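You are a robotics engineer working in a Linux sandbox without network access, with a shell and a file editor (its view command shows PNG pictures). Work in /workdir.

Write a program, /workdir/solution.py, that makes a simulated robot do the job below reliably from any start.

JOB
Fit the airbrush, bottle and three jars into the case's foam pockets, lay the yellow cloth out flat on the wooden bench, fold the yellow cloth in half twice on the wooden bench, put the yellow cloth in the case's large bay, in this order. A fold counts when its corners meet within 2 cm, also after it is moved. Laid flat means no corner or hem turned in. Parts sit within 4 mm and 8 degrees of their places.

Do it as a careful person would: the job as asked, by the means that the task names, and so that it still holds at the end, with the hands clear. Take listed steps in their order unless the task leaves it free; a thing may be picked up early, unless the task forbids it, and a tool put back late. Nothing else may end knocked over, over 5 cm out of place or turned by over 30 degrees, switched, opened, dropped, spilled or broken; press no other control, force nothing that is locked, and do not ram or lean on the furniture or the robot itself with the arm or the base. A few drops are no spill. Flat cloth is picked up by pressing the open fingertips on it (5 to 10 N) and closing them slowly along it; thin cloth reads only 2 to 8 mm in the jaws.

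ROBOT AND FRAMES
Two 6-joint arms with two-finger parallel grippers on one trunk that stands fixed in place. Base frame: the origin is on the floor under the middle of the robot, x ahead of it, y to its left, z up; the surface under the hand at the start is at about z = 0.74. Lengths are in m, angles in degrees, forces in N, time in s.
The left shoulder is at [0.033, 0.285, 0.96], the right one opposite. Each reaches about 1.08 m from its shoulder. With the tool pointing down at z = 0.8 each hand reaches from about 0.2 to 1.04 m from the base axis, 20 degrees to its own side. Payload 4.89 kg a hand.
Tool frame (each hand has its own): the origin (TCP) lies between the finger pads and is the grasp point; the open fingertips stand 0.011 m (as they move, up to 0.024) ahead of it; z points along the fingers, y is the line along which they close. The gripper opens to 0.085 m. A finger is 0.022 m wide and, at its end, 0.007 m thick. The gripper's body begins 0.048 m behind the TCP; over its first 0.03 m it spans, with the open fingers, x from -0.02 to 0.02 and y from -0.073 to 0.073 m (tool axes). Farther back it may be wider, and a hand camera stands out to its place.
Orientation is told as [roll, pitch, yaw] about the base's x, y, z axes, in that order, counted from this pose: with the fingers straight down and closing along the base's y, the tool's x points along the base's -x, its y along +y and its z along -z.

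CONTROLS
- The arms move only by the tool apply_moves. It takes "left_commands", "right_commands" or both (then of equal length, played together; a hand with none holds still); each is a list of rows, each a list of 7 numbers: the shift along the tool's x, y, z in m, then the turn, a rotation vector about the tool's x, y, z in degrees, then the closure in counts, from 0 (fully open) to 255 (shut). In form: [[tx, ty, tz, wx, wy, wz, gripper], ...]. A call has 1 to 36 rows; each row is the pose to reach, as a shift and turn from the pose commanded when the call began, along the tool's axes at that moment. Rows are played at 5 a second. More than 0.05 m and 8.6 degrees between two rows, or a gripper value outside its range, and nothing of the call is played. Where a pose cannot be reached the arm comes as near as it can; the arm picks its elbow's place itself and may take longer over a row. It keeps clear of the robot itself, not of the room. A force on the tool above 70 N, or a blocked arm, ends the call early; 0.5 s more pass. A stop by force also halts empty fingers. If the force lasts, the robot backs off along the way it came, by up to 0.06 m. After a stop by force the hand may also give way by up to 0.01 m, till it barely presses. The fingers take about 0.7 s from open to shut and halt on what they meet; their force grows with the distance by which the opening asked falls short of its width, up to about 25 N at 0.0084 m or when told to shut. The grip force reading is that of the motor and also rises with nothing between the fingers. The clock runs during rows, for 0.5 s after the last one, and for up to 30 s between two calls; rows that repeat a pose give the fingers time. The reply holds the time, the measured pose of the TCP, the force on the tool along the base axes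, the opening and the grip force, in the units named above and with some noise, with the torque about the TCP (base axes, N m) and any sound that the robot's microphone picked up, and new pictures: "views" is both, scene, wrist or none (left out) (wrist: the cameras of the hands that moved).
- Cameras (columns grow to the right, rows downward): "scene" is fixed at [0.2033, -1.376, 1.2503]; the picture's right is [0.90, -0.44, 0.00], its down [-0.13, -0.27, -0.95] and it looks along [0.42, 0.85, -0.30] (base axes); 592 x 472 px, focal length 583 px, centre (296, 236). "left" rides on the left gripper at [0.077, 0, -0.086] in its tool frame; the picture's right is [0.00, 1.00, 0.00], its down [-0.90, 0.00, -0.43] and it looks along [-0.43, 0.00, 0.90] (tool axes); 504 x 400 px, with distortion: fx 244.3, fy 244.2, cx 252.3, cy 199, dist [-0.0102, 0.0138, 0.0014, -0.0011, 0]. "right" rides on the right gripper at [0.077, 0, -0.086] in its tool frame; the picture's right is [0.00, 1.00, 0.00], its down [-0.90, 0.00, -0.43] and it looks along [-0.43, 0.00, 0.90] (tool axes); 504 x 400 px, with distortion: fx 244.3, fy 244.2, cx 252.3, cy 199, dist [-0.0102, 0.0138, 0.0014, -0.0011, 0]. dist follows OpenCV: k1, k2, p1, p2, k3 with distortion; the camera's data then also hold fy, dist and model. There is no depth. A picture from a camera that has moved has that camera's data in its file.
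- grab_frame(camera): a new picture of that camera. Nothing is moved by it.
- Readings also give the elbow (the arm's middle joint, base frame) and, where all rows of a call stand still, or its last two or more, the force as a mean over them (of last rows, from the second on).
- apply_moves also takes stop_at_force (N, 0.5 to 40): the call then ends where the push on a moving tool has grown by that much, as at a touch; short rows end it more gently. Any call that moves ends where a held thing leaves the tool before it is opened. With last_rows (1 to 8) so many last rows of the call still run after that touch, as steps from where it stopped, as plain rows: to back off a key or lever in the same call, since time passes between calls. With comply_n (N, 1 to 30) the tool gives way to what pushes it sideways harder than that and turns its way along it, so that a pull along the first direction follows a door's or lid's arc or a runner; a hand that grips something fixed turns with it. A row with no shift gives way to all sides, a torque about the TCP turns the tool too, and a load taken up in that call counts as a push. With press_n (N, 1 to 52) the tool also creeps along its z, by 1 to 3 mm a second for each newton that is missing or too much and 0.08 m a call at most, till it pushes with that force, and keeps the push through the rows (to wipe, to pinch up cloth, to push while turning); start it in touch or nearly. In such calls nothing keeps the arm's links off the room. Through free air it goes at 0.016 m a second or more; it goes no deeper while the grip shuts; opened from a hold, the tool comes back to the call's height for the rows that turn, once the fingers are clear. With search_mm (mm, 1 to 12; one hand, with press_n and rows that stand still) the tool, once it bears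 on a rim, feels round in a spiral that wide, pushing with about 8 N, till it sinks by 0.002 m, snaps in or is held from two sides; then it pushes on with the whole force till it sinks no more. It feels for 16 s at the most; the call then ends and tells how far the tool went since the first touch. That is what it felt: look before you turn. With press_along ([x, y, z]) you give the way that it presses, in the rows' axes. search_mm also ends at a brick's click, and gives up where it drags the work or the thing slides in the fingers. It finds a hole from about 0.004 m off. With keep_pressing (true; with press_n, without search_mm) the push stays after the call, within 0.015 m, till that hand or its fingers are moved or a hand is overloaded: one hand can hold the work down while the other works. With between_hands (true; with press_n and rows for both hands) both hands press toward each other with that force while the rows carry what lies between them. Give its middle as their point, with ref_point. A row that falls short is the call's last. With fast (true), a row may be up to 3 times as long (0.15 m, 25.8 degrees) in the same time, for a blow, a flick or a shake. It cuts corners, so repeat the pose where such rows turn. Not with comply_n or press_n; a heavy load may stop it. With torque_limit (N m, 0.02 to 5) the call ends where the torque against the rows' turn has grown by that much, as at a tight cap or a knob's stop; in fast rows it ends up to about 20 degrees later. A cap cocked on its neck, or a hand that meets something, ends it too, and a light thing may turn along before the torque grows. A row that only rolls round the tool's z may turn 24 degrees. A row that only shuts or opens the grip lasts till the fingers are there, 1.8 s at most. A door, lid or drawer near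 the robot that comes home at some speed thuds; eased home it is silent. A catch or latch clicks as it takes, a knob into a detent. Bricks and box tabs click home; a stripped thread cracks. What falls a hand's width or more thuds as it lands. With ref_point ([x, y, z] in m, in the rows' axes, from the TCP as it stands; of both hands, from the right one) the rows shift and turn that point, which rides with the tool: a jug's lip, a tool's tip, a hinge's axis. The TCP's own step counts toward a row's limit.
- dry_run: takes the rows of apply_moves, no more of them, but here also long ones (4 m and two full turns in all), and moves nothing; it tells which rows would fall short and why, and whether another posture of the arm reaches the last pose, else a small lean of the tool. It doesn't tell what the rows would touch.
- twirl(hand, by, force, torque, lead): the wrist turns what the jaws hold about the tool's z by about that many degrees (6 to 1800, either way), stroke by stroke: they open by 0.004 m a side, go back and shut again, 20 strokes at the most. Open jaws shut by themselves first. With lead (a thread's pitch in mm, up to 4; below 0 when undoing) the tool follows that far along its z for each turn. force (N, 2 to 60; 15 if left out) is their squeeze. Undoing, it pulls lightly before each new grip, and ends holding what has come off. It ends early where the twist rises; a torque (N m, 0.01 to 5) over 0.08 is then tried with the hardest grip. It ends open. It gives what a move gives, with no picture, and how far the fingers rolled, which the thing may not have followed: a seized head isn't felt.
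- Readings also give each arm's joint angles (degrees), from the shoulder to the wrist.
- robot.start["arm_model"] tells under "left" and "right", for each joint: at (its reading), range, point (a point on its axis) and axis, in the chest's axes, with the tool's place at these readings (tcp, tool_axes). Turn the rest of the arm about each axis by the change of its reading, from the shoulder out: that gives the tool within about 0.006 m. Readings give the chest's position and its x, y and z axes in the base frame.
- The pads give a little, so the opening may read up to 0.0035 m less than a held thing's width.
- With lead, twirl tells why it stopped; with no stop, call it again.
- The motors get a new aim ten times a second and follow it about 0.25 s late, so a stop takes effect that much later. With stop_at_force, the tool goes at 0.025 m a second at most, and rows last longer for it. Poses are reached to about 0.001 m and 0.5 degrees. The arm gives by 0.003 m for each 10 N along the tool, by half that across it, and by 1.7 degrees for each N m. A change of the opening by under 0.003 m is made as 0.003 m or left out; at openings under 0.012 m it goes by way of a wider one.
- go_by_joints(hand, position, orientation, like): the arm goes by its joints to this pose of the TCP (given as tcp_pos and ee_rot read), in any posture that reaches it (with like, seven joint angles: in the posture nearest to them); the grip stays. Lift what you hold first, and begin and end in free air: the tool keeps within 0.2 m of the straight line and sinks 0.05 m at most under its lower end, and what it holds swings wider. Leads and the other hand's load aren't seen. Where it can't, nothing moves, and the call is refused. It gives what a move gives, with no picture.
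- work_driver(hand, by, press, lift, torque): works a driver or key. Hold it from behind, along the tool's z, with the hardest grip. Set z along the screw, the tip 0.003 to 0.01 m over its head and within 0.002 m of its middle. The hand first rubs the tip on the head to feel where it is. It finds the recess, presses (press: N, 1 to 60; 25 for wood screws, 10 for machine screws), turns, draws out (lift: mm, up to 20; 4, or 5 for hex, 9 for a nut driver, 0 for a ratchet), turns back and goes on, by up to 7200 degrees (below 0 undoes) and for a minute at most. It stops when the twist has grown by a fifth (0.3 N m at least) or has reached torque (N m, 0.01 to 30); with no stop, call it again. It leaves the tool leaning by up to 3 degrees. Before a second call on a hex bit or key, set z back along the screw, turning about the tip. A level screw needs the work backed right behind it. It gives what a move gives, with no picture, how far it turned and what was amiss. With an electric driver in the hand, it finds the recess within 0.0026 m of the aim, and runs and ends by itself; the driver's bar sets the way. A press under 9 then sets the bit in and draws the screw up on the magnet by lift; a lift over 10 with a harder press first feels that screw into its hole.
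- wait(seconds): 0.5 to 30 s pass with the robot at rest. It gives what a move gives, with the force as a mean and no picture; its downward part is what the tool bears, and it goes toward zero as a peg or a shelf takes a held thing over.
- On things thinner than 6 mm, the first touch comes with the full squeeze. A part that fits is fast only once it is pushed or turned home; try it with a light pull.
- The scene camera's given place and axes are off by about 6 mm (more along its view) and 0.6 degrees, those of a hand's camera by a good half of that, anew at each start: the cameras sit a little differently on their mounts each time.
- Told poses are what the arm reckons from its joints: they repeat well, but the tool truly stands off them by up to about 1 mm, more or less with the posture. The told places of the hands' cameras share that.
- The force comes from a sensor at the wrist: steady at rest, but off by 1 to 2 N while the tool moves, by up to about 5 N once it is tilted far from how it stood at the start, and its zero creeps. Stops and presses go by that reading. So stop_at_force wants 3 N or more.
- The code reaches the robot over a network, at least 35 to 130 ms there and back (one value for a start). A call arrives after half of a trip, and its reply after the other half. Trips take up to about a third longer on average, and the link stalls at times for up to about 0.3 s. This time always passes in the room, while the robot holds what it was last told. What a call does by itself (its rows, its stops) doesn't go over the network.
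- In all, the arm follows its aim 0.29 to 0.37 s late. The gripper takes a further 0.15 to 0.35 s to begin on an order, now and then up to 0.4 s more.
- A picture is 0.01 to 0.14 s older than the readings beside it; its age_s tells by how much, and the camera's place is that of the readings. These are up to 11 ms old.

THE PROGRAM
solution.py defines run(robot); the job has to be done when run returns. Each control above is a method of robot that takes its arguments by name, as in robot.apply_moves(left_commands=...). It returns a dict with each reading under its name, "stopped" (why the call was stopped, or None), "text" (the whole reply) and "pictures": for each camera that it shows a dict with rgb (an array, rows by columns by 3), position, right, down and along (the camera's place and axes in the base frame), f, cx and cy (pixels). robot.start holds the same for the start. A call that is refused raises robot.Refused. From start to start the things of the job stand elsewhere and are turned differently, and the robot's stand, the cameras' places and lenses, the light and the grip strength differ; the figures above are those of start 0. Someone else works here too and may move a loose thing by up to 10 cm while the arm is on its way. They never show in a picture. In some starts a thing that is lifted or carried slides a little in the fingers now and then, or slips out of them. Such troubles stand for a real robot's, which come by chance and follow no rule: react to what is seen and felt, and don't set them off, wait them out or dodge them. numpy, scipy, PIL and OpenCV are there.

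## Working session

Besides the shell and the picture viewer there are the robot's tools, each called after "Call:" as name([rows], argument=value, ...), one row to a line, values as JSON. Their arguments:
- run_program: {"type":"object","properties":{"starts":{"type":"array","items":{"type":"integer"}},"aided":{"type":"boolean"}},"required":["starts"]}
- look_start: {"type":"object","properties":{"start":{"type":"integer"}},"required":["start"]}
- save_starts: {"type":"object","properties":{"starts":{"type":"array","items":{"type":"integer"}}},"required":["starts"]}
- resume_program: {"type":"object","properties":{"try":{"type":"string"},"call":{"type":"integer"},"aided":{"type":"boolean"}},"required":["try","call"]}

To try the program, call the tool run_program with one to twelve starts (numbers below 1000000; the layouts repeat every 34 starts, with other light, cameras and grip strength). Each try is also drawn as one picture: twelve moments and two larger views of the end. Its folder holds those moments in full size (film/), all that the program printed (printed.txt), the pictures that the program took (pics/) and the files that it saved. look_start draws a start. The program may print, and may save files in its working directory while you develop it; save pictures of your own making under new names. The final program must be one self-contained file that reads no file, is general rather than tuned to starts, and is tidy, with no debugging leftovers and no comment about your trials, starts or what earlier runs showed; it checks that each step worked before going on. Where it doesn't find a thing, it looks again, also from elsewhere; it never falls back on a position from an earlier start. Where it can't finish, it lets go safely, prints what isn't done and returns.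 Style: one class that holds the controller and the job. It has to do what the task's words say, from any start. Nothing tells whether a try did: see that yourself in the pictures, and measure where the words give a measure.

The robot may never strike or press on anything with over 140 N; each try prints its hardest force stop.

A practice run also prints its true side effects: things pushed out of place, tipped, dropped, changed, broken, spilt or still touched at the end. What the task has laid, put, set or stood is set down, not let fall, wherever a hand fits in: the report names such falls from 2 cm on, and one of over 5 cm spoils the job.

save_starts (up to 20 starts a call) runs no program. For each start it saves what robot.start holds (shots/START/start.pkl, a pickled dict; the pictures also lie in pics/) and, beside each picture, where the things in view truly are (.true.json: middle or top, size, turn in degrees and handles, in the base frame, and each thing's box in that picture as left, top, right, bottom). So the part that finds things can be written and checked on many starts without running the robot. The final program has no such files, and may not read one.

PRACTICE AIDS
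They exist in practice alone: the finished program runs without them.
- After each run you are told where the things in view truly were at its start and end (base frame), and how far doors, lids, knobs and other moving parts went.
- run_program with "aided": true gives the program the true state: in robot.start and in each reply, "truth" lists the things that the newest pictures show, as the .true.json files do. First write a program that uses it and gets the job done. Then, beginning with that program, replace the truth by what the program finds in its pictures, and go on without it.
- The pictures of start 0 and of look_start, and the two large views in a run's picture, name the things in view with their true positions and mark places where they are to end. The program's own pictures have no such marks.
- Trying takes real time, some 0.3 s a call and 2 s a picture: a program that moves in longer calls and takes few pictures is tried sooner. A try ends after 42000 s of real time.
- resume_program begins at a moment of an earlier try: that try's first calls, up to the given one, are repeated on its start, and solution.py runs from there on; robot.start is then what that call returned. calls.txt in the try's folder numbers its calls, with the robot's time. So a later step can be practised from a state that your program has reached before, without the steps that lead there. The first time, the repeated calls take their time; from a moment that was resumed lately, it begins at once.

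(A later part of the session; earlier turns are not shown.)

```bash
cd /workdir; ls; ls src exp tools runs | head -150; wc -l src/*
```

```text
exp
pics
runs
shots
solution.py
src
start0
tools
v
exp:
c1.py
c2.py
c3.py
c4.py
c5.py
c6.py
c7.py
common.py
d1.py
p1.py

runs:
003_start0
004_start12
004_start16
005_start10
005_start12
005_start14
005_start16
005_start18
005_start20
005_start39
005_start5
006_start1
006_start12
006_start14
006_start16
006_start18
006_start20
006_start5
006_start8
007_start12
007_start16
007_start39
007_start46
007_start5
007_start50
008_start114
008_start12
008_start148
008_start38
008_start46
008_start6
008_start80
009_start0
009_start1
009_start10
009_start11
009_start2
009_start3
009_start4
009_start5
009_start6
009_start7
009_start8
009_start9
010_start0
010_start1
010_start2
010_start3
010_start5
010_start7
011_start0
011_start1
011_start13
011_start17
011_start2
011_start8
013_start1
013_start10
013_start11
013_start12
013_start14
013_start15
013_start3
013_start4
013_start5
013_start6
013_start7
013_start9
014_start15
014_start16
014_start18
014_start19
014_start20
014_start21
014_start22
014_start23
014_start40
014_start42
014_start46
014_start47

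src:
00_head.py
05_camera.py
06_colour.py
07_edges.py
08_things.py
09_parts.py
09_shape.py
10_class.py
20_arm.py
30_motion.py
40_look.py
50_pack.py
60_space.py
70_air.py
75_lay.py
80_cloth.py
dev.py

tools:
build.py
dry.py
dry2.py
ed.py
fake.py
lib.py
mont.py
shapes.py
sheet.py
show.sh
story.sh
t_cal.py
t_case.py
t_close.py
t_fing.py
t_ik.py
t_insp.py
t_pinch.py
t_plan.py
t_seq.py
t_shape.py
t_space.py
t_survey.py
t_wall.py
   140 src/00_head.py
    41 src/05_camera.py
   105 src/06_colour.py
    81 src/07_edges.py
   109 src/08_things.py
   222 src/09_parts.py
   146 src/09_shape.py
    28 src/10_class.py
    98 src/20_arm.py
   157 src/30_motion.py
   109 src/40_look.py
   321 src/50_pack.py
    61 src/60_space.py
   120 src/70_air.py
   152 src/75_lay.py
   238 src/80_cloth.py
   140 src/dev.py
  2268 total
```

```bash
cd /workdir; cat src/00_head* src/10_class* src/20_arm* src/30_motion*
```

```text
"""Packs an airbrush kit into its case, then spreads, folds and stows the yellow cloth."""
import itertools
from types import SimpleNamespace as Record

import cv2
import numpy as np
from scipy import ndimage, optimize
from scipy.spatial.transform import Rotation

HANDS = ("left", "right")
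OTHER = {"left": "right", "right": "left"}
UP = np.array([0.0, 0.0, 1.0])
TOOL_DOWN = np.diag([-1.0, 1.0, -1.0])
FULL_OPENING = 0.0853
CAMERA_PLACE = np.array([0.077, 0.0, -0.086])
HAND_BALLS = np.array([[0.08, 0, -0.095, 0.032], [0.05, 0, -0.125, 0.03], [0, 0.045, -0.06, 0.028],
                       [0, -0.045, -0.06, 0.028], [0, 0.035, -0.01, 0.022], [0, -0.035, -0.01, 0.022],
                       [0, 0, 0.005, 0.02]])
FINGER_REACH = 0.0238
CLEAR_HEIGHT = 0.15
# Straight pieces of the open gripper's outline as its own camera sees it: one half, tool axes, mm.
GRIPPER_EDGES = np.array([[9.1, -43.1, 9.0, 9.2, -47.8, 9.1], [-10.9, -42.4, -25.7, -10.9, -42.5, 8.4],
                          [-9.1, -42.9, 11.0, 5.4, -42.8, 11.0], [-11.0, -45.4, -27.0, -11.0, -42.3, -27.0],
                          [17.2, -21.7, -58.7, 17.1, -29.1, -50.1], [11.0, -7.2, -49.7, 10.9, -13.6, -49.6],
                          [10.9, -0.6, -51.6, 10.6, -6.0, -50.0], [7.7, -55.1, -9.7, 7.7, -55.1, -24.6],
                          [8.4, -58.4, -32.6, 7.9, -65.3, -34.6]]).reshape(-1, 2, 3) / 1000

BENCH_SIZE = (0.79, 1.19)
BOARD_SIZE = (0.2, 0.24, 0.008)
MAP_STEP, SHAPE_STEP = 0.004, 0.0015
SURVEY_STOPS, SURVEY_HEIGHT = [(0.4, 0.36, -0.16), (0.56, 0.3, -0.24), (0.72, 0.36, -0.16)], 0.33

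# The case in its own axes: the origin under its middle, the large bay toward +y.
CASE_SIZE = (0.2386, 0.3426, 0.0315)
BAY_MIDDLE, BAY_SIZE = np.array([0.0, 0.066, 0.004]), (0.232, 0.204)
FOAM_TOP, POCKET_FLOOR = 0.0245, 0.0135
ROUND_POCKETS = [(0.0838, -0.0677, 0.0199), (0.0239, -0.0657, 0.0164), (-0.0319, -0.0657, 0.0164), (-0.0877, -0.0657, 0.0164)]
AIRBRUSH_POCKET = np.array([
    (-81.7, -138), (-81.7, -121.2), (-52.7, -121.2), (-52.7, -95.8), (-33.1, -95.8), (-33.1, -121.2), (-18.6, -121.2),
    (-18.6, -111.4), (-7, -111.4), (-7, -121.2), (3.1, -121.2), (3.1, -103.7), (30.8, -103.7), (30.8, -121.2),
    (71.8, -121.2), (71.8, -138), (30.8, -138), (30.8, -155.5), (3.1, -155.5), (3.1, -138), (-3, -138), (-3, -163.5),
    (-22.9, -163.5), (-22.9, -138)]) / 1000

CASE_SHARE = 0.32
PACK_STEPS = 26

CLOTH_SIDE = 0.33
HANG_HEIGHT = 0.52
HOLDS_CLOTH = 0.0007
CLOTH_STEPS = 40
PINCH = 0.05
HEM_IN, SIDE_IN, FOLD_IN = 0.014, 0.016, 0.022
MOST_PUSH = 0.038


class Trouble(Exception):
    """A step that can't be done."""


def unit(v):
    v = np.asarray(v, float)
    return v / max(np.linalg.norm(v), 1e-12)


def norm(v):
    return float(np.linalg.norm(v))


def wrap(degrees):
    return (degrees + 180.0) % 360.0 - 180.0


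def turn(axis, degrees):
    return Rotation.from_rotvec(unit(axis) * degrees, degrees=True).as_matrix()


def tool(roll=0.0, pitch=0.0, yaw=0.0):
    """Tool axes (as columns) for an orientation as the robot tells it."""
    return Rotation.from_euler("xyz", [roll, pitch, yaw], degrees=True).as_matrix() @ TOOL_DOWN


def heading(v):
    return float(np.degrees(np.arctan2(v[1], v[0])))


def toward(degrees):
    return np.array([np.cos(np.radians(degrees)), np.sin(np.radians(degrees)), 0.0])


def at_height(p, z):
    return np.array([p[0], p[1], z], float)


def finger_reach(opening):
    """How far the fingertips stand ahead of the TCP."""
    return float(np.interp(opening, [0, 0.02, 0.04, 0.055, 0.07, FULL_OPENING], [FINGER_REACH, 0.0237, 0.0225, 0.0202, 0.0165, 0.011]))


def angle_about(axis, a, b):
    """Angle from a to b round the axis."""
    a, b = a - axis * (a @ axis), b - axis * (b @ axis)
    return float(np.degrees(np.arctan2(axis @ np.cross(a, b), a @ b)))


def gap_between(balls, others):
    return float(np.min(np.linalg.norm(balls[:, None, :3] - others[None, :, :3], axis=2) - balls[:, 3:] - others[:, 3]))


def box_at(middle, yaw, size, top, rounding=0.0):
    return Record(middle=at_height(middle, 0), yaw=yaw, half=np.array(size[:2]) / 2 - rounding, top=top, rounding=rounding)


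def outside(box, points):
    """Level distance of points from an upright box, below zero inside it."""
    local = np.abs((np.asarray(points)[..., :2] - box.middle[:2]) @ turn(UP, box.yaw)[:2, :2]) - box.half
    return np.linalg.norm(np.maximum(local, 0), axis=-1) + np.minimum(local.max(axis=-1), 0) - box.rounding


def placed(frame, pose):
    """A pose that is given in a frame's axes, in the axes that the frame is given in."""
    return frame[0] + frame[1] @ pose[0], frame[1] @ pose[1]


def relative(frame, pose):
    return frame[1].T @ (pose[0] - frame[0]), frame[1].T @ pose[1]


def backed(pose, distance):
    """A tool pose, drawn back along the fingers."""
    return pose[0] - distance * pose[1][:, 2], pose[1]


def lifted(pose, height):
    return pose[0] + height * UP, pose[1]


def degrees_between(a, b):
    return float(np.degrees(np.arccos(np.clip(unit(a) @ unit(b), -1, 1))))


class Job:
    """The robot's controller and the job that it does."""

    def __init__(self, robot):
        self.robot = robot
        self.reading = dict(robot.start)
        self.closure = {hand: 0 for hand in HANDS}
        self.mount = {camera: np.zeros(6) for camera in HANDS + ("scene",)}
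        self.wood = {}
        self.top = 0.74
        self.bench = Record(near=-9.0, far=9.0, right=-9.0, left=9.0)
        self.boxes = {}
        self.heap = None
        self.case = None
        self.parts = []
        self.packed = set()
        self.held_width = 0.0
        self.homes = {}
        self.cloth_at = None
        self.bitten = []
        self.holding = None
        self.led = np.zeros(3)
        self.tugged = False
        self.pleat = 0.0
        self.arms = {}
        for hand in HANDS:
            self.measure_arm(hand)

    # ------------------------------------------------------------------ arm geometry

    def measure_arm(self, hand):
        model = self.robot.start["arm_model"][hand]
        chest = np.array(self.robot.start["chest position"])
        real = [0, 1, 3, 4, 5, 6]
        point = np.array(model["point"])[real] + chest
        axis = np.array(model["axis"])[real]
        tcp, axes = np.array(model["tcp"]) + chest, np.array(model["tool_axes"]).T
        across = unit(axis[1] * [1, 1, 0])
        ahead = np.cross(across, UP)
        in_plane = lambda v: np.hypot(v @ ahead, v[2])
        arm = Record(base=point[0], side=float((point[4] - point[0]) @ across),
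                     upper=in_plane(point[2] - point[1]), fore=in_plane(point[3] - point[2]),
                     wrist=abs((point[5] - point[4]) @ axis[4]), hand=float((tcp - point[4]) @ axes[:, 2]),
                     limits=np.array(model["range"])[real], zero=np.zeros(6),
                     sign=np.sign([axis[0][2], 1, 1, axis[3] @ across, axis[4] @ ahead, axis[5] @ axes[:, 2]]))
        self.arms[hand] = arm
        arm.zero = np.array(model["at"])[real] - self.posture(hand, tcp, axes, wrapped=False).joints

    def posture(self, hand, p, R, wrapped=True):
        """Elbow-up joint angles and link ends for a tool pose; None where it is out of reach."""
        arm = self.arms[hand]
        z = R[:, 2]
        centre = p - arm.hand * z
        span = norm((centre - arm.base)[:2])
        if span < abs(arm.side) + 0.08:
            return None
        swing = heading(centre - arm.base) - np.degrees(np.arcsin(arm.side / span))
        ahead, across = toward(swing), toward(swing + 90)
        link = unit(np.cross(z, across))
        wrist = centre - arm.wrist * link - arm.side * across
        out, rise = (wrist - arm.base) @ ahead, wrist[2] - arm.base[2]
        cos_bend = (out ** 2 + rise ** 2 - arm.upper ** 2 - arm.fore ** 2) / (2 * arm.upper * arm.fore)
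        if abs(cos_bend) > 1:
            return None
        bend = np.arccos(cos_bend)
        lift = np.arctan2(rise, out) + np.arctan2(arm.fore * np.sin(bend), arm.upper + arm.fore * cos_bend)
        elbow = arm.base + arm.upper * (np.cos(lift) * ahead + np.sin(lift) * UP)
        dip = angle_about(across, ahead, link) + np.degrees(lift - bend)
        joints = arm.zero + arm.sign * [swing, -np.degrees(lift), np.degrees(bend), dip,
                                        angle_about(link, np.cross(across, link), z),
                                        angle_about(z, link, -R[:, 0])]
        if wrapped:
            middle = arm.limits.mean(axis=1)
            joints = middle + wrap(joints - middle)
        return Record(joints=joints, elbow=elbow, wrist=wrist, knuckle=centre - arm.wrist * link, centre=centre,
                      across=across, link=link)

    def outline(self, hand, p, R, margin=4.0):
        """The arm at a pose as balls (x, y, z, radius), from the shoulder out; None where the pose is awkward."""
        arm, q = self.arms[hand], self.posture(hand, p, R)
        if q is None or np.any(q.joints < arm.limits[:, 0] + margin) or np.any(q.joints > arm.limits[:, 1] - margin):
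            return None
        if q.joints[2] < 2 + 3 * margin or abs(q.joints[4] - 90) > 72:
            return None
        side, z = arm.side * q.across, R[:, 2]
        links = [(arm.base + side, q.elbow + side, 0.06, 5), (q.elbow, q.wrist, 0.055, 7),
                 (q.wrist, q.knuckle, 0.05, 3), (q.knuckle - 0.015 * q.link, q.centre, 0.048, 3),
                 (q.centre - 0.015 * z, p - 0.09 * z, 0.047, 5)]
        balls = [np.c_[np.linspace(a, b, count), np.full(count, radius)] for a, b, radius, count in links]
        return np.vstack(balls + [np.c_[p + HAND_BALLS[:, :3] @ R.T, HAND_BALLS[:, 3]]])

    def room(self, hand, p, R, margin=4.0):
        """Clearance of the arm from the bench, what stands on it, the walls and the robot; -1 if out of reach."""
        balls = self.outline(hand, p, R, margin)
        if balls is None:
            return -1.0
        x, y, z, radius = balls[8:-3].T
        gaps = [z - self.top, np.maximum(x - 0.17, z - 0.9), self.bench.left - y, self.bench.far - x]
        gaps += [np.hypot(np.maximum(outside(box, balls[8:-3]), 0), np.maximum(z - box.top, 0)) for box in self.boxes.values()]
        upper_arm, wrist = balls[:4], balls[15:]
        return float(min(np.min(np.array(gaps) - radius), gap_between(upper_arm, wrist)))

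    def apart(self, poses):
        """Clearance between the two arms; a hand that isn't named stays where it is."""
        balls = [self.outline(hand, *poses.get(hand, self.pose(hand)), margin=-2.0) for hand in HANDS]
        return -1.0 if balls[0] is None or balls[1] is None else gap_between(*balls)

    def within_arms(self, poses):
        """The poses, shifted toward the robot or away from it by as little as it takes to give the arms room."""
        tries = ({hand: (p + [shift, 0, 0], R) for hand, (p, R) in poses.items()} for shift in sorted(np.arange(-0.2, 0.1, 0.02), key=abs))
        return next((moved for moved in tries if min(self.room(hand, *moved[hand]) for hand in moved) > 0.005), poses)

    def leeway(self, rows):
        """The least clearance of any kind along planned rows; -1 where a wrist would have to unwind."""
        total = len(next(iter(rows.values())))
        least, rolls = 1.0, None
        for k in sorted({*range(0, total, 1 + total // 12), total - 1}):
            poses = {hand: rows[hand][k] for hand in rows}
            least = min(least, self.apart(poses), *(self.room(hand, *poses[hand], margin=2.0) for hand in poses))
            if least <= -1:
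                break
            before, rolls = rolls, np.array([self.posture(hand, *poses[hand]).joints[5] for hand in poses])
            if before is not None and np.abs(rolls - before).max() > 180:
                return -1.0
        return least

    # ------------------------------------------------------------------ motion

    def pose(self, hand):
        return np.array(self.reading[hand + "_tcp_pos"], float), tool(*self.reading[hand + "_ee_rot"])

    def opening(self, hand):
        return float(self.reading[hand + "_gripper_width"])

    def force(self, hand):
        return np.array(self.reading[hand + "_ft_force"], float)

    def between(self, hand, start, end):
        """The straight way from one pose to another, rolling the wrist the way that its range allows."""
        (p0, R0), (p1, R1) = start, end
        local = R0.T @ R1
        axis = np.cross(UP, local[:, 2])
        swing = unit(axis) * np.degrees(np.arctan2(norm(axis), local[2, 2]))
        twist = heading((Rotation.from_rotvec(-swing, degrees=True).as_matrix() @ local)[:, 0])
        place = lambda t, roll: (p0 + t * (p1 - p0),
                                 R0 @ Rotation.from_rotvec(t * swing, degrees=True).as_matrix() @ turn(UP, t * roll))
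        postures = [self.posture(hand, *place(t, twist)) for t in np.linspace(0, 1, 9)]
        rolls = np.array([q.joints[5] for q in postures if q is not None])
        if len(rolls) > 1:
            extra = (rolls[-1] - rolls[0]) - wrap(np.diff(rolls)).sum()
            twist += 360.0 * round(extra / 360.0) * self.arms[hand].sign[5]
        return (lambda t: place(t, twist)), norm(p1 - p0), norm(swing), abs(twist)

    def plan(self, targets, speed, turn_speed=38.0):
        """Poses, row by row, that take the hands through their waypoints together, easing in and out."""
        legs = {}
        for hand, points in targets.items():
            points = [self.pose(hand)] + list(points)
            legs[hand] = [self.between(hand, a, b) for a, b in zip(points, points[1:])]
        count = max(len(leg) for leg in legs.values())
        lasts = [max(max(leg[k][1] / speed, np.hypot(leg[k][2], leg[k][3]) / turn_speed, 1e-4)
                     for leg in legs.values() if k < len(leg)) for k in range(count)]
        ends = np.concatenate([[0], np.cumsum(lasts)])
        steps = int(np.ceil(ends[-1] * 5))
        pace = np.array([0.5] + [1.0] * (steps - 1) + [0.5, 0.15]) if steps > 1 else np.array([0.8, 0.2])
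        rows = {hand: [] for hand in targets}
        for moment in np.cumsum(pace) / pace.sum() * ends[-1]:
            k = int(min(np.searchsorted(ends, moment, side="right") - 1, count - 1))
            for hand, leg in legs.items():
                rows[hand].append(leg[k][0](min((moment - ends[k]) / lasts[k], 1.0)) if k < len(leg) else leg[-1][0](1.0))
        return rows

    def play(self, poses, closures=None, **options):
        """Plays rows of absolute poses; True where all of them were played."""
        total = len(next(iter(poses.values())))
        calls = int(np.ceil(total / 36))
        origin = {hand: self.pose(hand) for hand in poses}
        for chunk in np.array_split(np.arange(total), calls):
            commands = {}
            for hand, rows in poses.items():
                p0, R0 = origin[hand]
                grips = (closures or {}).get(hand) or [self.closure[hand]] * total
                commands[hand + "_commands"] = [
                    [*map(float, R0.T @ (rows[k][0] - p0)),
                     *map(float, Rotation.from_matrix(R0.T @ rows[k][1]).as_rotvec(degrees=True)), int(grips[k])]
                    for k in chunk]
                origin[hand] = rows[chunk[-1]]
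                self.closure[hand] = int(grips[chunk[-1]])
            reply = self.robot.apply_moves(**commands, **options)
            self.reading.update(reply)
            if reply["stopped"] or "out of reach" in reply["text"]:
                return False
        return True

    def move(self, targets, speed=0.22, opening=None, turn_speed=38.0, **options):
        """Takes each hand in targets through its list of poses; the jaws go to the opening on the way."""
        if opening is not None:
            for hand in targets:
                self.closure[hand] = self.counts(opening)
        return self.play(self.plan(targets, speed, turn_speed), **options)

    def hurry(self, targets, **options):
        """A brisk move, for empty hands in free air."""
        return self.move(targets, speed=0.38, turn_speed=70.0, fast=True, **options)

    def travel(self, goals, brisk=False, **options):
        """Takes the hands to their goals by the first of a few ways that keeps clear of everything."""
        raised = lambda pose, z: (at_height(pose[0], max(pose[0][2], self.top + z)), pose[1])
        ways = [[{hand: [goal] for hand, goal in goals.items()}]]
        for z in (0.18, 0.3):
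            ways.append([{hand: [raised(self.pose(hand), z), raised(goal, z), goal] for hand, goal in goals.items()}])
        ways.append([{hand: [raised(self.pose(hand), 0.18), self.park(hand), raised(goal, 0.18), goal]
                      for hand, goal in goals.items()}])
        best = None
        for way in ways:
            least = self.leeway(self.plan(way[0], 0.22))
            if best is None or least > best[0] + 0.003:
                best = (least, way[0])
            if least > 0.012:
                break
        return self.hurry(best[1], **options) if brisk else self.move(best[1], **options)

    def park(self, hand):
        x, y, yaw = {"left": (0.42, 0.42, -45), "right": (0.4, -0.56, 20)}[hand]
        return np.array([x, y, self.top + 0.28]), tool(yaw=yaw)

    @staticmethod
    def side(hand):
        return 1 if hand == "left" else -1

    def idle(self):
        return [hand for hand in HANDS if hand != self.holding]

    def others_parked(self, poses):
        """The poses, and the parking place for an idle hand that has none."""
        return {**{hand: self.park(hand) for hand in self.idle()}, **poses}

    def come(self, poses, opening):
        """Brings empty hands to their poses from above."""
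        self.rise(self.idle())
        self.closure.update({hand: self.counts(opening) for hand in poses})
        over = {hand: (at_height(p, max(p[2], self.top + CLEAR_HEIGHT)), R) for hand, (p, R) in poses.items()}
        self.travel(self.others_parked(over), brisk=True)
        if any(over[hand][0][2] > poses[hand][0][2] + 0.001 for hand in poses):
            self.move({hand: [pose] for hand, pose in poses.items()}, speed=0.09)

    def rise(self, hands):
        """Takes hands straight up, till they are clear of all that is on the bench."""
        low = [hand for hand in hands if self.pose(hand)[0][2] < self.top + CLEAR_HEIGHT - 0.005]
        if low:
            self.move({hand: [(at_height(self.pose(hand)[0], self.top + CLEAR_HEIGHT), self.pose(hand)[1])] for hand in low}, speed=0.15)

    def go(self, hand, p=None, R=None, **options):
        here, axes = self.pose(hand)
        return self.move({hand: [(here if p is None else np.asarray(p, float), axes if R is None else R)]}, **options)

    def shift(self, hands, by, **options):
        return self.move({hand: [(self.pose(hand)[0] + by, self.pose(hand)[1])] for hand in hands}, **options)

    @staticmethod
    def counts(opening):
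        return int(round(np.clip(255 * (1 - opening / FULL_OPENING), 0, 255)))

    def jaws(self, hands, opening, rows=1, **options):
        """Takes the jaws to an opening, over so many rows."""
        closures = {hand: [round(c) for c in np.linspace(self.closure[hand], self.counts(opening), rows + 1)[1:]]
                    for hand in hands}
        return self.play({hand: [self.pose(hand)] * rows for hand in hands}, closures, **options)

    def put_down(self):
        """Sets down whatever the hands hold, where they are, and takes them clear."""
        hands = [hand for hand in HANDS if self.closure[hand] == 255 and self.opening(hand) > HOLDS_CLOTH]
        down_to = lambda z: {hand: [(at_height(self.pose(hand)[0], min(self.pose(hand)[0][2], self.top + z)), self.pose(hand)[1])] for hand in hands}
        if hands:
            self.move(down_to(0.17), speed=0.12)
            self.move(down_to(FINGER_REACH + 0.004), speed=0.025, stop_at_force=5)
            self.jaws(hands, max(map(self.opening, hands)) + 0.025, rows=3)
        self.holding = None
        self.rise(HANDS)

    def rest(self, seconds=0.5):
        self.reading.update(self.robot.wait(seconds=seconds))
```

```bash
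cd /workdir; cat src/09_shape* src/40_look* src/60_space*
```

```text
def yellowness(view):
    """How much of each pixel the yellow cloth fills, from 0 to 1."""
    mask, pale = yellow(view) & view.seen, 1 - np.exp(view.blue)
    if mask.sum() < 100:
        return np.zeros(mask.shape)
    return np.maximum(np.clip(pale / np.median(pale[mask]), 0, 1) * grown(mask, 2), ~grown(~mask, 2))


def cloth_shape(views, z, around, reach=0.33):
    """The cloth's outline on a level, near a place; None where the views don't show it.

    The rim's points are in order; those that border on what is hidden aren't sure."""
    grid = np.stack(np.mgrid[-reach:reach:SHAPE_STEP, -reach:reach:SHAPE_STEP, 0:1], axis=-1)[:, :, 0] + at_height(around, 0)
    level = from_above(views, yellowness, z, grid)
    found = patches(np.nan_to_num(level) > 0.5, 0.001 / SHAPE_STEP ** 2)
    if not found:
        return None
    mask = ndimage.binary_fill_holes(found[0])
    column, row = max(cv2.findContours(mask.astype(np.uint8), cv2.RETR_EXTERNAL, cv2.CHAIN_APPROX_NONE)[0], key=len)[:, 0].T
    hidden = grown(np.pad(np.isnan(level), 1, constant_values=True), 3)[1:-1, 1:-1]
    rim = ndimage.gaussian_filter1d(grid[row, column], 0.8, axis=0, mode="wrap")
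    return Record(rim=rim, sure=~hidden[row, column], inner=grid[mask], middle=grid[mask].mean(axis=0), area=mask.sum() * SHAPE_STEP ** 2,
                  shade=lambda points: np.log(from_above(views, lambda view: view.light, z, points)))


def tips(shape):
    """The outline's pointed places: each with its direction, its angle, and how straight its two sides are."""
    rim, count = shape.rim, len(shape.rim)
    near, far = (int(length / SHAPE_STEP / 1.1) for length in (0.008, 0.04))
    before, after = np.roll(rim, far, axis=0) - rim, np.roll(rim, -far, axis=0) - rim
    bulge = np.cross(before, after)[:, 2] * np.sign(np.cross(rim - shape.middle, before)[:, 2].sum())
    angle = np.degrees(np.arctan2(bulge, (before * after).sum(axis=1))) % 360 + 1e-6 * np.arange(count)
    found = []
    for k in np.flatnonzero((angle < 135) & (angle == ndimage.minimum_filter1d(angle, 2 * far + 1, mode="wrap")) & shape.sure):
        sides = [rim[(k + way * np.arange(near, far + near)) % count] for way in (-1, 1)]
        ways = [unit(side[-4:].mean(axis=0) - side[:4].mean(axis=0)) for side in sides]
        crooked = max(np.abs(np.cross(side - side.mean(axis=0), way)[:, 2]).max() for side, way in zip(sides, ways))
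        crossing = meet([side.mean(axis=0) for side in sides], ways)[0]
        blunt = float(np.linalg.norm(rim - crossing, axis=1).min())
        found.append(Record(p=crossing if blunt < 0.008 else rim[k], out=-unit(ways[0] + ways[1]), angle=degrees_between(*ways),
                            flaw=blunt + 2 * crooked))
    return found


def bounds(shape):
    """The rectangle that the outline follows best: its middle, axes and size, and how far the outline strays from it."""
    points = shape.rim[shape.sure]
    middle, size, yaw = cv2.minAreaRect((1000 * shape.rim[:, :2]).astype(np.float32))
    box = lambda x: box_at(x[:2], x[2], x[3:], 0)
    x = optimize.least_squares(lambda x: outside(box(x), points), [*np.divide(middle, 1000), yaw, *np.divide(size, 1000)],
                               loss="soft_l1", f_scale=0.001, x_scale=[1, 1, 300, 1, 1]).x
    axes, strays = turn(UP, x[2]), outside(box(x), points)
    corners = at_height(x, 0) + np.array([(1, 1, 0), (-1, 1, 0), (-1, -1, 0), (1, -1, 0)]) * [x[3], x[4], 0] / 2 @ axes.T
    return Record(middle=at_height(x, 0), axes=axes, size=x[3:] + SHAPE_STEP, corners=corners, excess=float(strays.max()), lack=float(-strays.min()),
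                  blunt=np.linalg.norm(points - corners[:, None], axis=2).min(axis=1))


def hanging_tip(views, rise):
    """The lowest corner of hanging cloth, from views all round in axes whose z points down; None where they don't show it.

    Gives its length, the place to take it so far above its tip, and the level direction in which it lies there."""
    masks = [(patches(yellow(view) & view.seen, 1500) or [None])[0] for view in views]
    if any(mask is None for mask in masks):
        return None
    sights = [rays(view, np.argwhere(mask)[:, ::-1]) for view, mask in zip(views, masks)]
    origins = np.array([view.origin for view in views])
    lowest = np.array([unit(d[d[:, 2] > d[:, 2].max() - 0.005].mean(axis=0)) for d in sights])
    misses = lambda p: np.linalg.norm(np.cross(p - origins, lowest), axis=1)
    groups = [list(group) for size in (2, 3, 4) for group in itertools.combinations(range(len(views)), size)]
    tip = min((meet(origins[group], lowest[group])[0] for group in groups), key=lambda p: np.minimum(misses(p), 0.009).sum() + 0.1 * misses(p).sum())
    across, middles, widths = [], [], []
    for origin, d in zip(origins, sights):
        ahead = unit((tip - origin) * [1, 1, 0])
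        points = origin + d * ((tip - origin) @ ahead / (d @ ahead))[:, None] - tip
        across.append(np.cross(UP, ahead))
        band = np.append(points[(np.abs(points[:, 2] + rise) < 0.002) & (np.abs(points @ across[-1]) < 0.06)] @ across[-1], 0)
        middles.append((band.max() + band.min()) / 2)
        widths.append(np.ptp(band))
    x, y, _ = np.transpose(across)
    _, even, odd = np.linalg.lstsq(np.c_[np.ones(len(x)), x * x - y * y, 2 * x * y], np.square(widths), rcond=None)[0]
    return Record(length=tip[2], grip=tip + np.linalg.lstsq(across, middles, rcond=None)[0] - rise * UP,
                  along=toward(heading([even, odd]) / 2), miss=float(np.sort(misses(tip))[-2]))


def roughness(tip):
    return tip.flaw + 2e-4 * abs(tip.angle - 90)


def sides(shape):
    """The outline's sides from corner to corner, each with how far it is from being one whole, flat hem."""
    found = []
    for a, b in itertools.combinations(tips(shape), 2):
        length, line = norm(a.p - b.p), unit(b.p - a.p)
        if 0.25 < length < 0.36 and 55 < degrees_between(a.out, b.out) < 125:
            inward = np.cross(UP, line) * np.sign(np.cross(UP, line) @ (shape.middle - a.p))
            along, inside = ((shape.rim - a.p) @ np.transpose([line, inward])).T
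            bow = np.abs(inside[(np.abs(along - length / 2) < length / 2 - 0.03) & (inside < 0.07)]).max(initial=0)
            band = a.p + np.moveaxis(np.mgrid[0.008:length - 0.008:0.003, 0.006:0.045:0.003], 0, -1) @ [line, inward]
            steps = np.abs(np.diff(ndimage.gaussian_filter(shape.shade(band), [2, 0.6]), axis=1))
            ruffle = np.nan_to_num(steps, nan=0.02).max(axis=1).mean()
            fault = (max(abs(length - 0.334) - 0.004, 0) + 0.3 * max(ruffle - 0.017, 0) + 0.3 * max(bow - 0.004, 0)
                     + sum(max(tip.flaw - 0.006, 0) + 4e-4 * max(abs(tip.angle - 90) - 4, 0) for tip in (a, b)))
            found.append(Record(ends=(a, b), middle=(a.p + b.p) / 2, inward=inward, length=length, fault=fault))
    return found


def halfway(shape, point, way):
    """The point midway between the two hems that a line through a point crosses."""
    near = shape.rim[np.abs((shape.rim - point) @ np.cross(UP, way)) < 0.012]
    offsets = (near - point) @ way
    return point + way * (np.median(offsets[offsets > 0]) + np.median(offsets[offsets < 0])) / 2


def neat(shape, folds, lays):
    """Whether the outline is that of the cloth lying flat, or folded so many times; less strictly after many lays."""
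    box, slack = bounds(shape), 1 + 0.15 * max(lays - 4, 0)
    wanted = CLOTH_SIDE * np.array([(1, 1), (0.5, 1), (0.5, 0.5)][folds])
    off = np.sort(box.size) - wanted
    if folds:
        return bool(off.max() < 0.016 * slack and off.min() > -0.03 * slack and max(box.excess, box.lack) < 0.018 * slack)
    return bool(off.max() < 0.015 and off.min() > -0.01 * slack and max(box.excess, box.lack) < 0.008 * slack and box.blunt.max() < 0.011 * slack)


def rim_of(corners):
    """Points round a level polygon."""
    corners = np.c_[corners, np.zeros(len(corners))]
    return np.vstack([corners, along_lines(np.stack([corners, np.roll(corners, -1, axis=0)], axis=1), 0.03)[0]])


def oblong(behind, length, width):
    return rim_of([(-behind, width / 2), (-behind, -width / 2), (length - behind, -width / 2), (length - behind, width / 2)])


def squared(pose, line):
    """A pose turned about the vertical, the shorter way, till its jaws close square to a line."""
    return pose[0], turn(UP, wrap(2 * (heading(line) - heading(pose[1][:, 0]))) / 2) @ pose[1]



def leaned(pose, opening, low, degrees):
    """A pose leaned about its fingertips, so that their side toward low comes down first."""
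    (p, R), reach = pose, finger_reach(opening) * UP
    axes = turn(np.cross(UP, low), degrees) @ R
    lowest = lambda axes: ((finger_points(opening) - reach) @ axes[2]).min()
    return p + (R - axes) @ reach + (lowest(R) - lowest(axes)) * UP, axes

    # ------------------------------------------------------------------ looking

    def look(self, camera):
        """A new view, with the camera's place corrected and the robot marked as hiding what is behind it."""
        self.rest()
        view = remounted(as_view(self.robot.grab_frame(camera=camera)["pictures"][camera]), self.mount[camera])
        round_one = np.vstack([RING[::3], 0.7 * (RING[::3] + UP), 0.7 * (RING[::3] - UP), UP, -UP])
        for hand in HANDS:
            p, R = self.pose(hand)
            hide(view, [p + body @ R.T for body in gripper_bodies(self.opening(hand))])
            balls = self.outline(hand, p, R, margin=-2.0)
            if hand != camera and balls is not None:
                hide(view, [ball[:3] + 1.15 * ball[3] * round_one for ball in balls[:-3]])
        return add_colours(view, self.wood[camera]) if camera in self.wood else view

    def sweep(self, stops, height):
        """Views from both hands' cameras; each stop gives how far ahead they stand and how far to the side each does."""
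        self.rise(HANDS)
        views = []
        for x, *sides in stops:
            self.travel({hand: (np.array([x, min(y, self.bench.left - 0.16), self.top + height]), tool()) for hand, y in zip(HANDS, sides)},
                        brisk=True, opening=FULL_OPENING)
            views += [self.look(hand) for hand in HANDS]
        return views

    def calibrate(self):
        """Finds how the hands' cameras sit on their mounts, and how they show the wood."""
        told = [in_tool_axes(as_view(self.robot.start["pictures"][hand]), self.pose(hand)) for hand in HANDS]
        views = self.sweep(SURVEY_STOPS[:0:-1], SURVEY_HEIGHT)
        for k, hand in enumerate(HANDS):
            self.mount[hand] = mount_error([told[k]] + [Record(**{**vars(told[k]), "rgb": view.rgb}) for view in views[k::2]])[0]
            self.wood[hand] = wood_colour(views[k::2], self.top)
        self.wood["scene"] = wood_colour([self.look("scene")], self.top)

    def survey(self):
        """Maps the bench and the larger things on it; gives the views."""
        views = self.sweep(SURVEY_STOPS, SURVEY_HEIGHT)
        self.bench = find_bench(views, self.top)
        grid = self.bench.grid
        wood = np.nan_to_num(from_above(views, lambda view: tinted(view, "wood"), self.top, grid)) > 0.55
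        self.bench.bare = MAP_STEP * ndimage.distance_transform_edt(np.pad(closed(wood, 1), 1))[1:-1, 1:-1]
        self.heap = find_heap(views, yellow, self.top, 0.075, grid)
        found = {"board": find_board(views, self.top, grid),
                 "shirt": find_heap(views, lambda view: tinted(view, "teal"), self.top, 0.07, grid)}
        self.boxes.update({name: box for name, box in found.items() if box})
        self.cloth_at = at_height(self.heap.middle, self.top) if self.heap else None
        guess = spot_case(views, self.top, grid)
        if guess is not None:
            self.note_case(views, guess, (6, 4, 2, 2))
        self.homes = {**{name: box.middle for name, box in self.boxes.items()}, **self.homes}
        return views

    def note_case(self, views, guess, *tries):
        """Measures the case's place, given a guess; False where the views don't show it there."""
        (x, y, yaw), share = max((fit_case(views, self.top, guess, reaches) for reaches in tries), key=lambda fit: fit[1])
        if share > CASE_SHARE:
            self.case = np.array([x, y, self.top]), turn(UP, yaw)
            self.boxes["case"] = box_at((x, y), yaw, CASE_SIZE, self.top + CASE_SIZE[2])
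        return share > CASE_SHARE

    def check_case(self, views, covering=()):
        """Measures the case anew in close views, leaving out what parts cover."""
        views = [Record(**{**vars(view), "seen": view.seen.copy()}) for view in views]
        for view in views:
            hide(view, [body for part in [*covering, *self.packed_parts()] for body in part_bodies(part)])
        return self.note_case(views, [*self.case[0][:2], heading(self.case[1][:, 0])], (3, 2, 2), (6, 3, 2), (12, 6, 3, 2))

    def over(self, point, height, aheads, unlike=()):
        """The idle hand that looks at a point best, and its poses for that, with the fingers so far beyond the point.

        The camera is kept off the sides from which it has looked already."""
        best = None
        for lean, hand, yaw in itertools.product((0, 14, 26), self.idle(), range(-180, 180, 30)):
            frame = at_height(point, self.top), turn(np.cross(UP, [0.3, 0, 0] - at_height(point, 0)), lean)
            poses = [placed(frame, ((height - self.top + 0.001 * lean) * UP + ahead * toward(yaw), tool(yaw=yaw))) for ahead in aheads]
            gap = min(min(self.room(hand, *pose), self.apart(self.others_parked({hand: pose}))) for pose in poses)
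            merit = (min(gap, 0.015) - 3e-4 * lean - 0.004 * norm(point - self.arms[hand].base)
                     - 1e-5 * degrees_between(poses[0][1][:, 0], self.pose(hand)[1][:, 0])
                     - 0.006 * sum(degrees_between(poses[0][1][:, 0], side) < 75 for side in unlike))
            if best is None or merit > best[0]:
                best = (merit, gap, hand, poses)
        if best[1] < 0:
            raise Trouble("a place is out of the cameras' reach")
        return best[2:]

    def close_up(self, point, height):
        hand, poses = self.over(point, height, (0.06, -0.04))
        self.come({hand: poses[0]}, FULL_OPENING)
        views = [self.look(hand)]
        self.move({hand: poses[1:]}, speed=0.12)
        return views + [self.look(hand)]

    def see_cloth(self, height=0.41, looks=3):
        """The cloth's outline, from as many views as it takes to show all of it."""
        views, sides = [], []
        for _ in range(looks):
            hand, (pose,) = self.over(self.cloth_at, self.top + height, (-0.01,), sides)
            self.come({hand: pose}, FULL_OPENING)
            views.append(self.look(hand))
            sides.append(pose[1][:, 0])
            shape = cloth_shape(views, self.ground(self.cloth_at, -0.004) + 0.002, self.cloth_at)
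            if shape is None or shape.sure.mean() < 0.1:
                self.cloth_at = None
                raise Trouble("the cloth isn't where it was")
            self.cloth_at = at_height(shape.middle, self.top)
            if shape.sure.all():
                break
        return shape

    # ------------------------------------------------------------------ room on the bench

    def free(self, points, lowest=0.0, edge=True):
        """Level distance of points from the bench's ends and from all that stands higher than so much on it."""
        x, y = points[..., 0], points[..., 1]
        gaps = [self.bench.far - x, self.bench.left - y, y - self.bench.right] + [x - self.bench.near] * edge
        return np.min(gaps + [outside(box, points) for box in self.boxes.values() if box.top > self.top + lowest], axis=0)

    def free_map(self, lowest=0.0, edge=True):
        """The same as free, as a function that is quick for very many points."""
        table = self.free(np.moveaxis(np.mgrid[0:1.3:0.003, -0.9:0.9:0.003], 0, -1), lowest, edge)
        return lambda points: table[tuple(np.moveaxis(np.clip(np.rint((points[..., :2] + [0, 0.9]) / 0.003), 0, np.array(table.shape) - 1).astype(int), -1, 0))]

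    def bench_grid(self, step):
        x, y = np.mgrid[max(self.bench.near, 0.3):1.0:step, -0.45:0.55:step]
        return np.column_stack([x.ravel(), y.ravel(), np.full(x.size, self.top)])

    def within_reach(self, hand, points, nearest=0.33, farthest=0.88):
        span = np.linalg.norm((points - self.arms[hand].base)[..., :2], axis=-1)
        return (span > nearest) & (span < farthest)

    def note_packed(self):
        self.boxes.update({index: part_box(self.place_of(index)) for index in self.packed})

    def push(self, name, away):
        """Slides the board or the case a little, square to its sides; the case is pushed from within its bay."""
        box = self.boxes[name]
        axes = turn(UP, box.yaw)
        side = int(np.argmax(np.abs(away @ axes)))
        way = axes[:, side] * np.sign(away @ axes[:, side])
        distance = min(MOST_PUSH - norm(box.middle - self.homes[name]), box.middle[1] - box.half @ np.abs(axes[1, :2]) - self.bench.right)
        if name == "case":
            wall = axes @ BAY_MIDDLE @ way + BAY_SIZE[side] / 2
        else:
            wall = -box.half[side]
        opening = 0.04 if name == "case" else 0.075
        for hand in sorted(HANDS, key=lambda hand: norm(box.middle - self.arms[hand].base)):
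            for grips in self.grip_choices({hand: (box.middle + (wall - 0.021) * way, np.cross(UP, way))}, opening, level=False):
                p, R = lifted(grips[hand], 0.0025)
                if distance > 0.008 and self.room(hand, p + (0.01 + distance) * way, R) > -0.02:
                    self.come({hand: (p + 0.03 * UP, R)}, opening)
                    self.go(hand, p, speed=0.025, stop_at_force=6)
                    start = self.pose(hand)[0]
                    self.shift([hand], (0.01 + distance) * way, speed=0.02, stop_at_force=25)
                    box.middle = box.middle + max((self.pose(hand)[0] - start) @ way - 0.01, 0) * way
                    self.shift([hand], -0.01 * way, speed=0.05)
                    self.rise([hand])
                    return

    def make_room(self):
        """Widens the space between the board and the case, where the cloth wouldn't lie free in it."""
        self.note_packed()
        grips = self.abreast(np.array([0.55, 0.0, self.top + 0.3]), CLOTH_SIDE - 2 * SIDE_IN)
        for name, other, wanted in (("board", "case", 0.025), ("case", "board", 0.015)):
            lay = self.plan_lay([(grips, 0), (grips, 180)], oblong(0.24, CLOTH_SIDE, CLOTH_SIDE), 0.27, slide=0.05, height=0.07)
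            if "board" in self.boxes and (lay is None or lay.gap < wanted):
                self.push(name, self.boxes[name].middle - self.boxes[other].middle)
                self.case = at_height(self.boxes["case"].middle, self.top), self.case[1]
                self.survey()
                self.note_packed()
```

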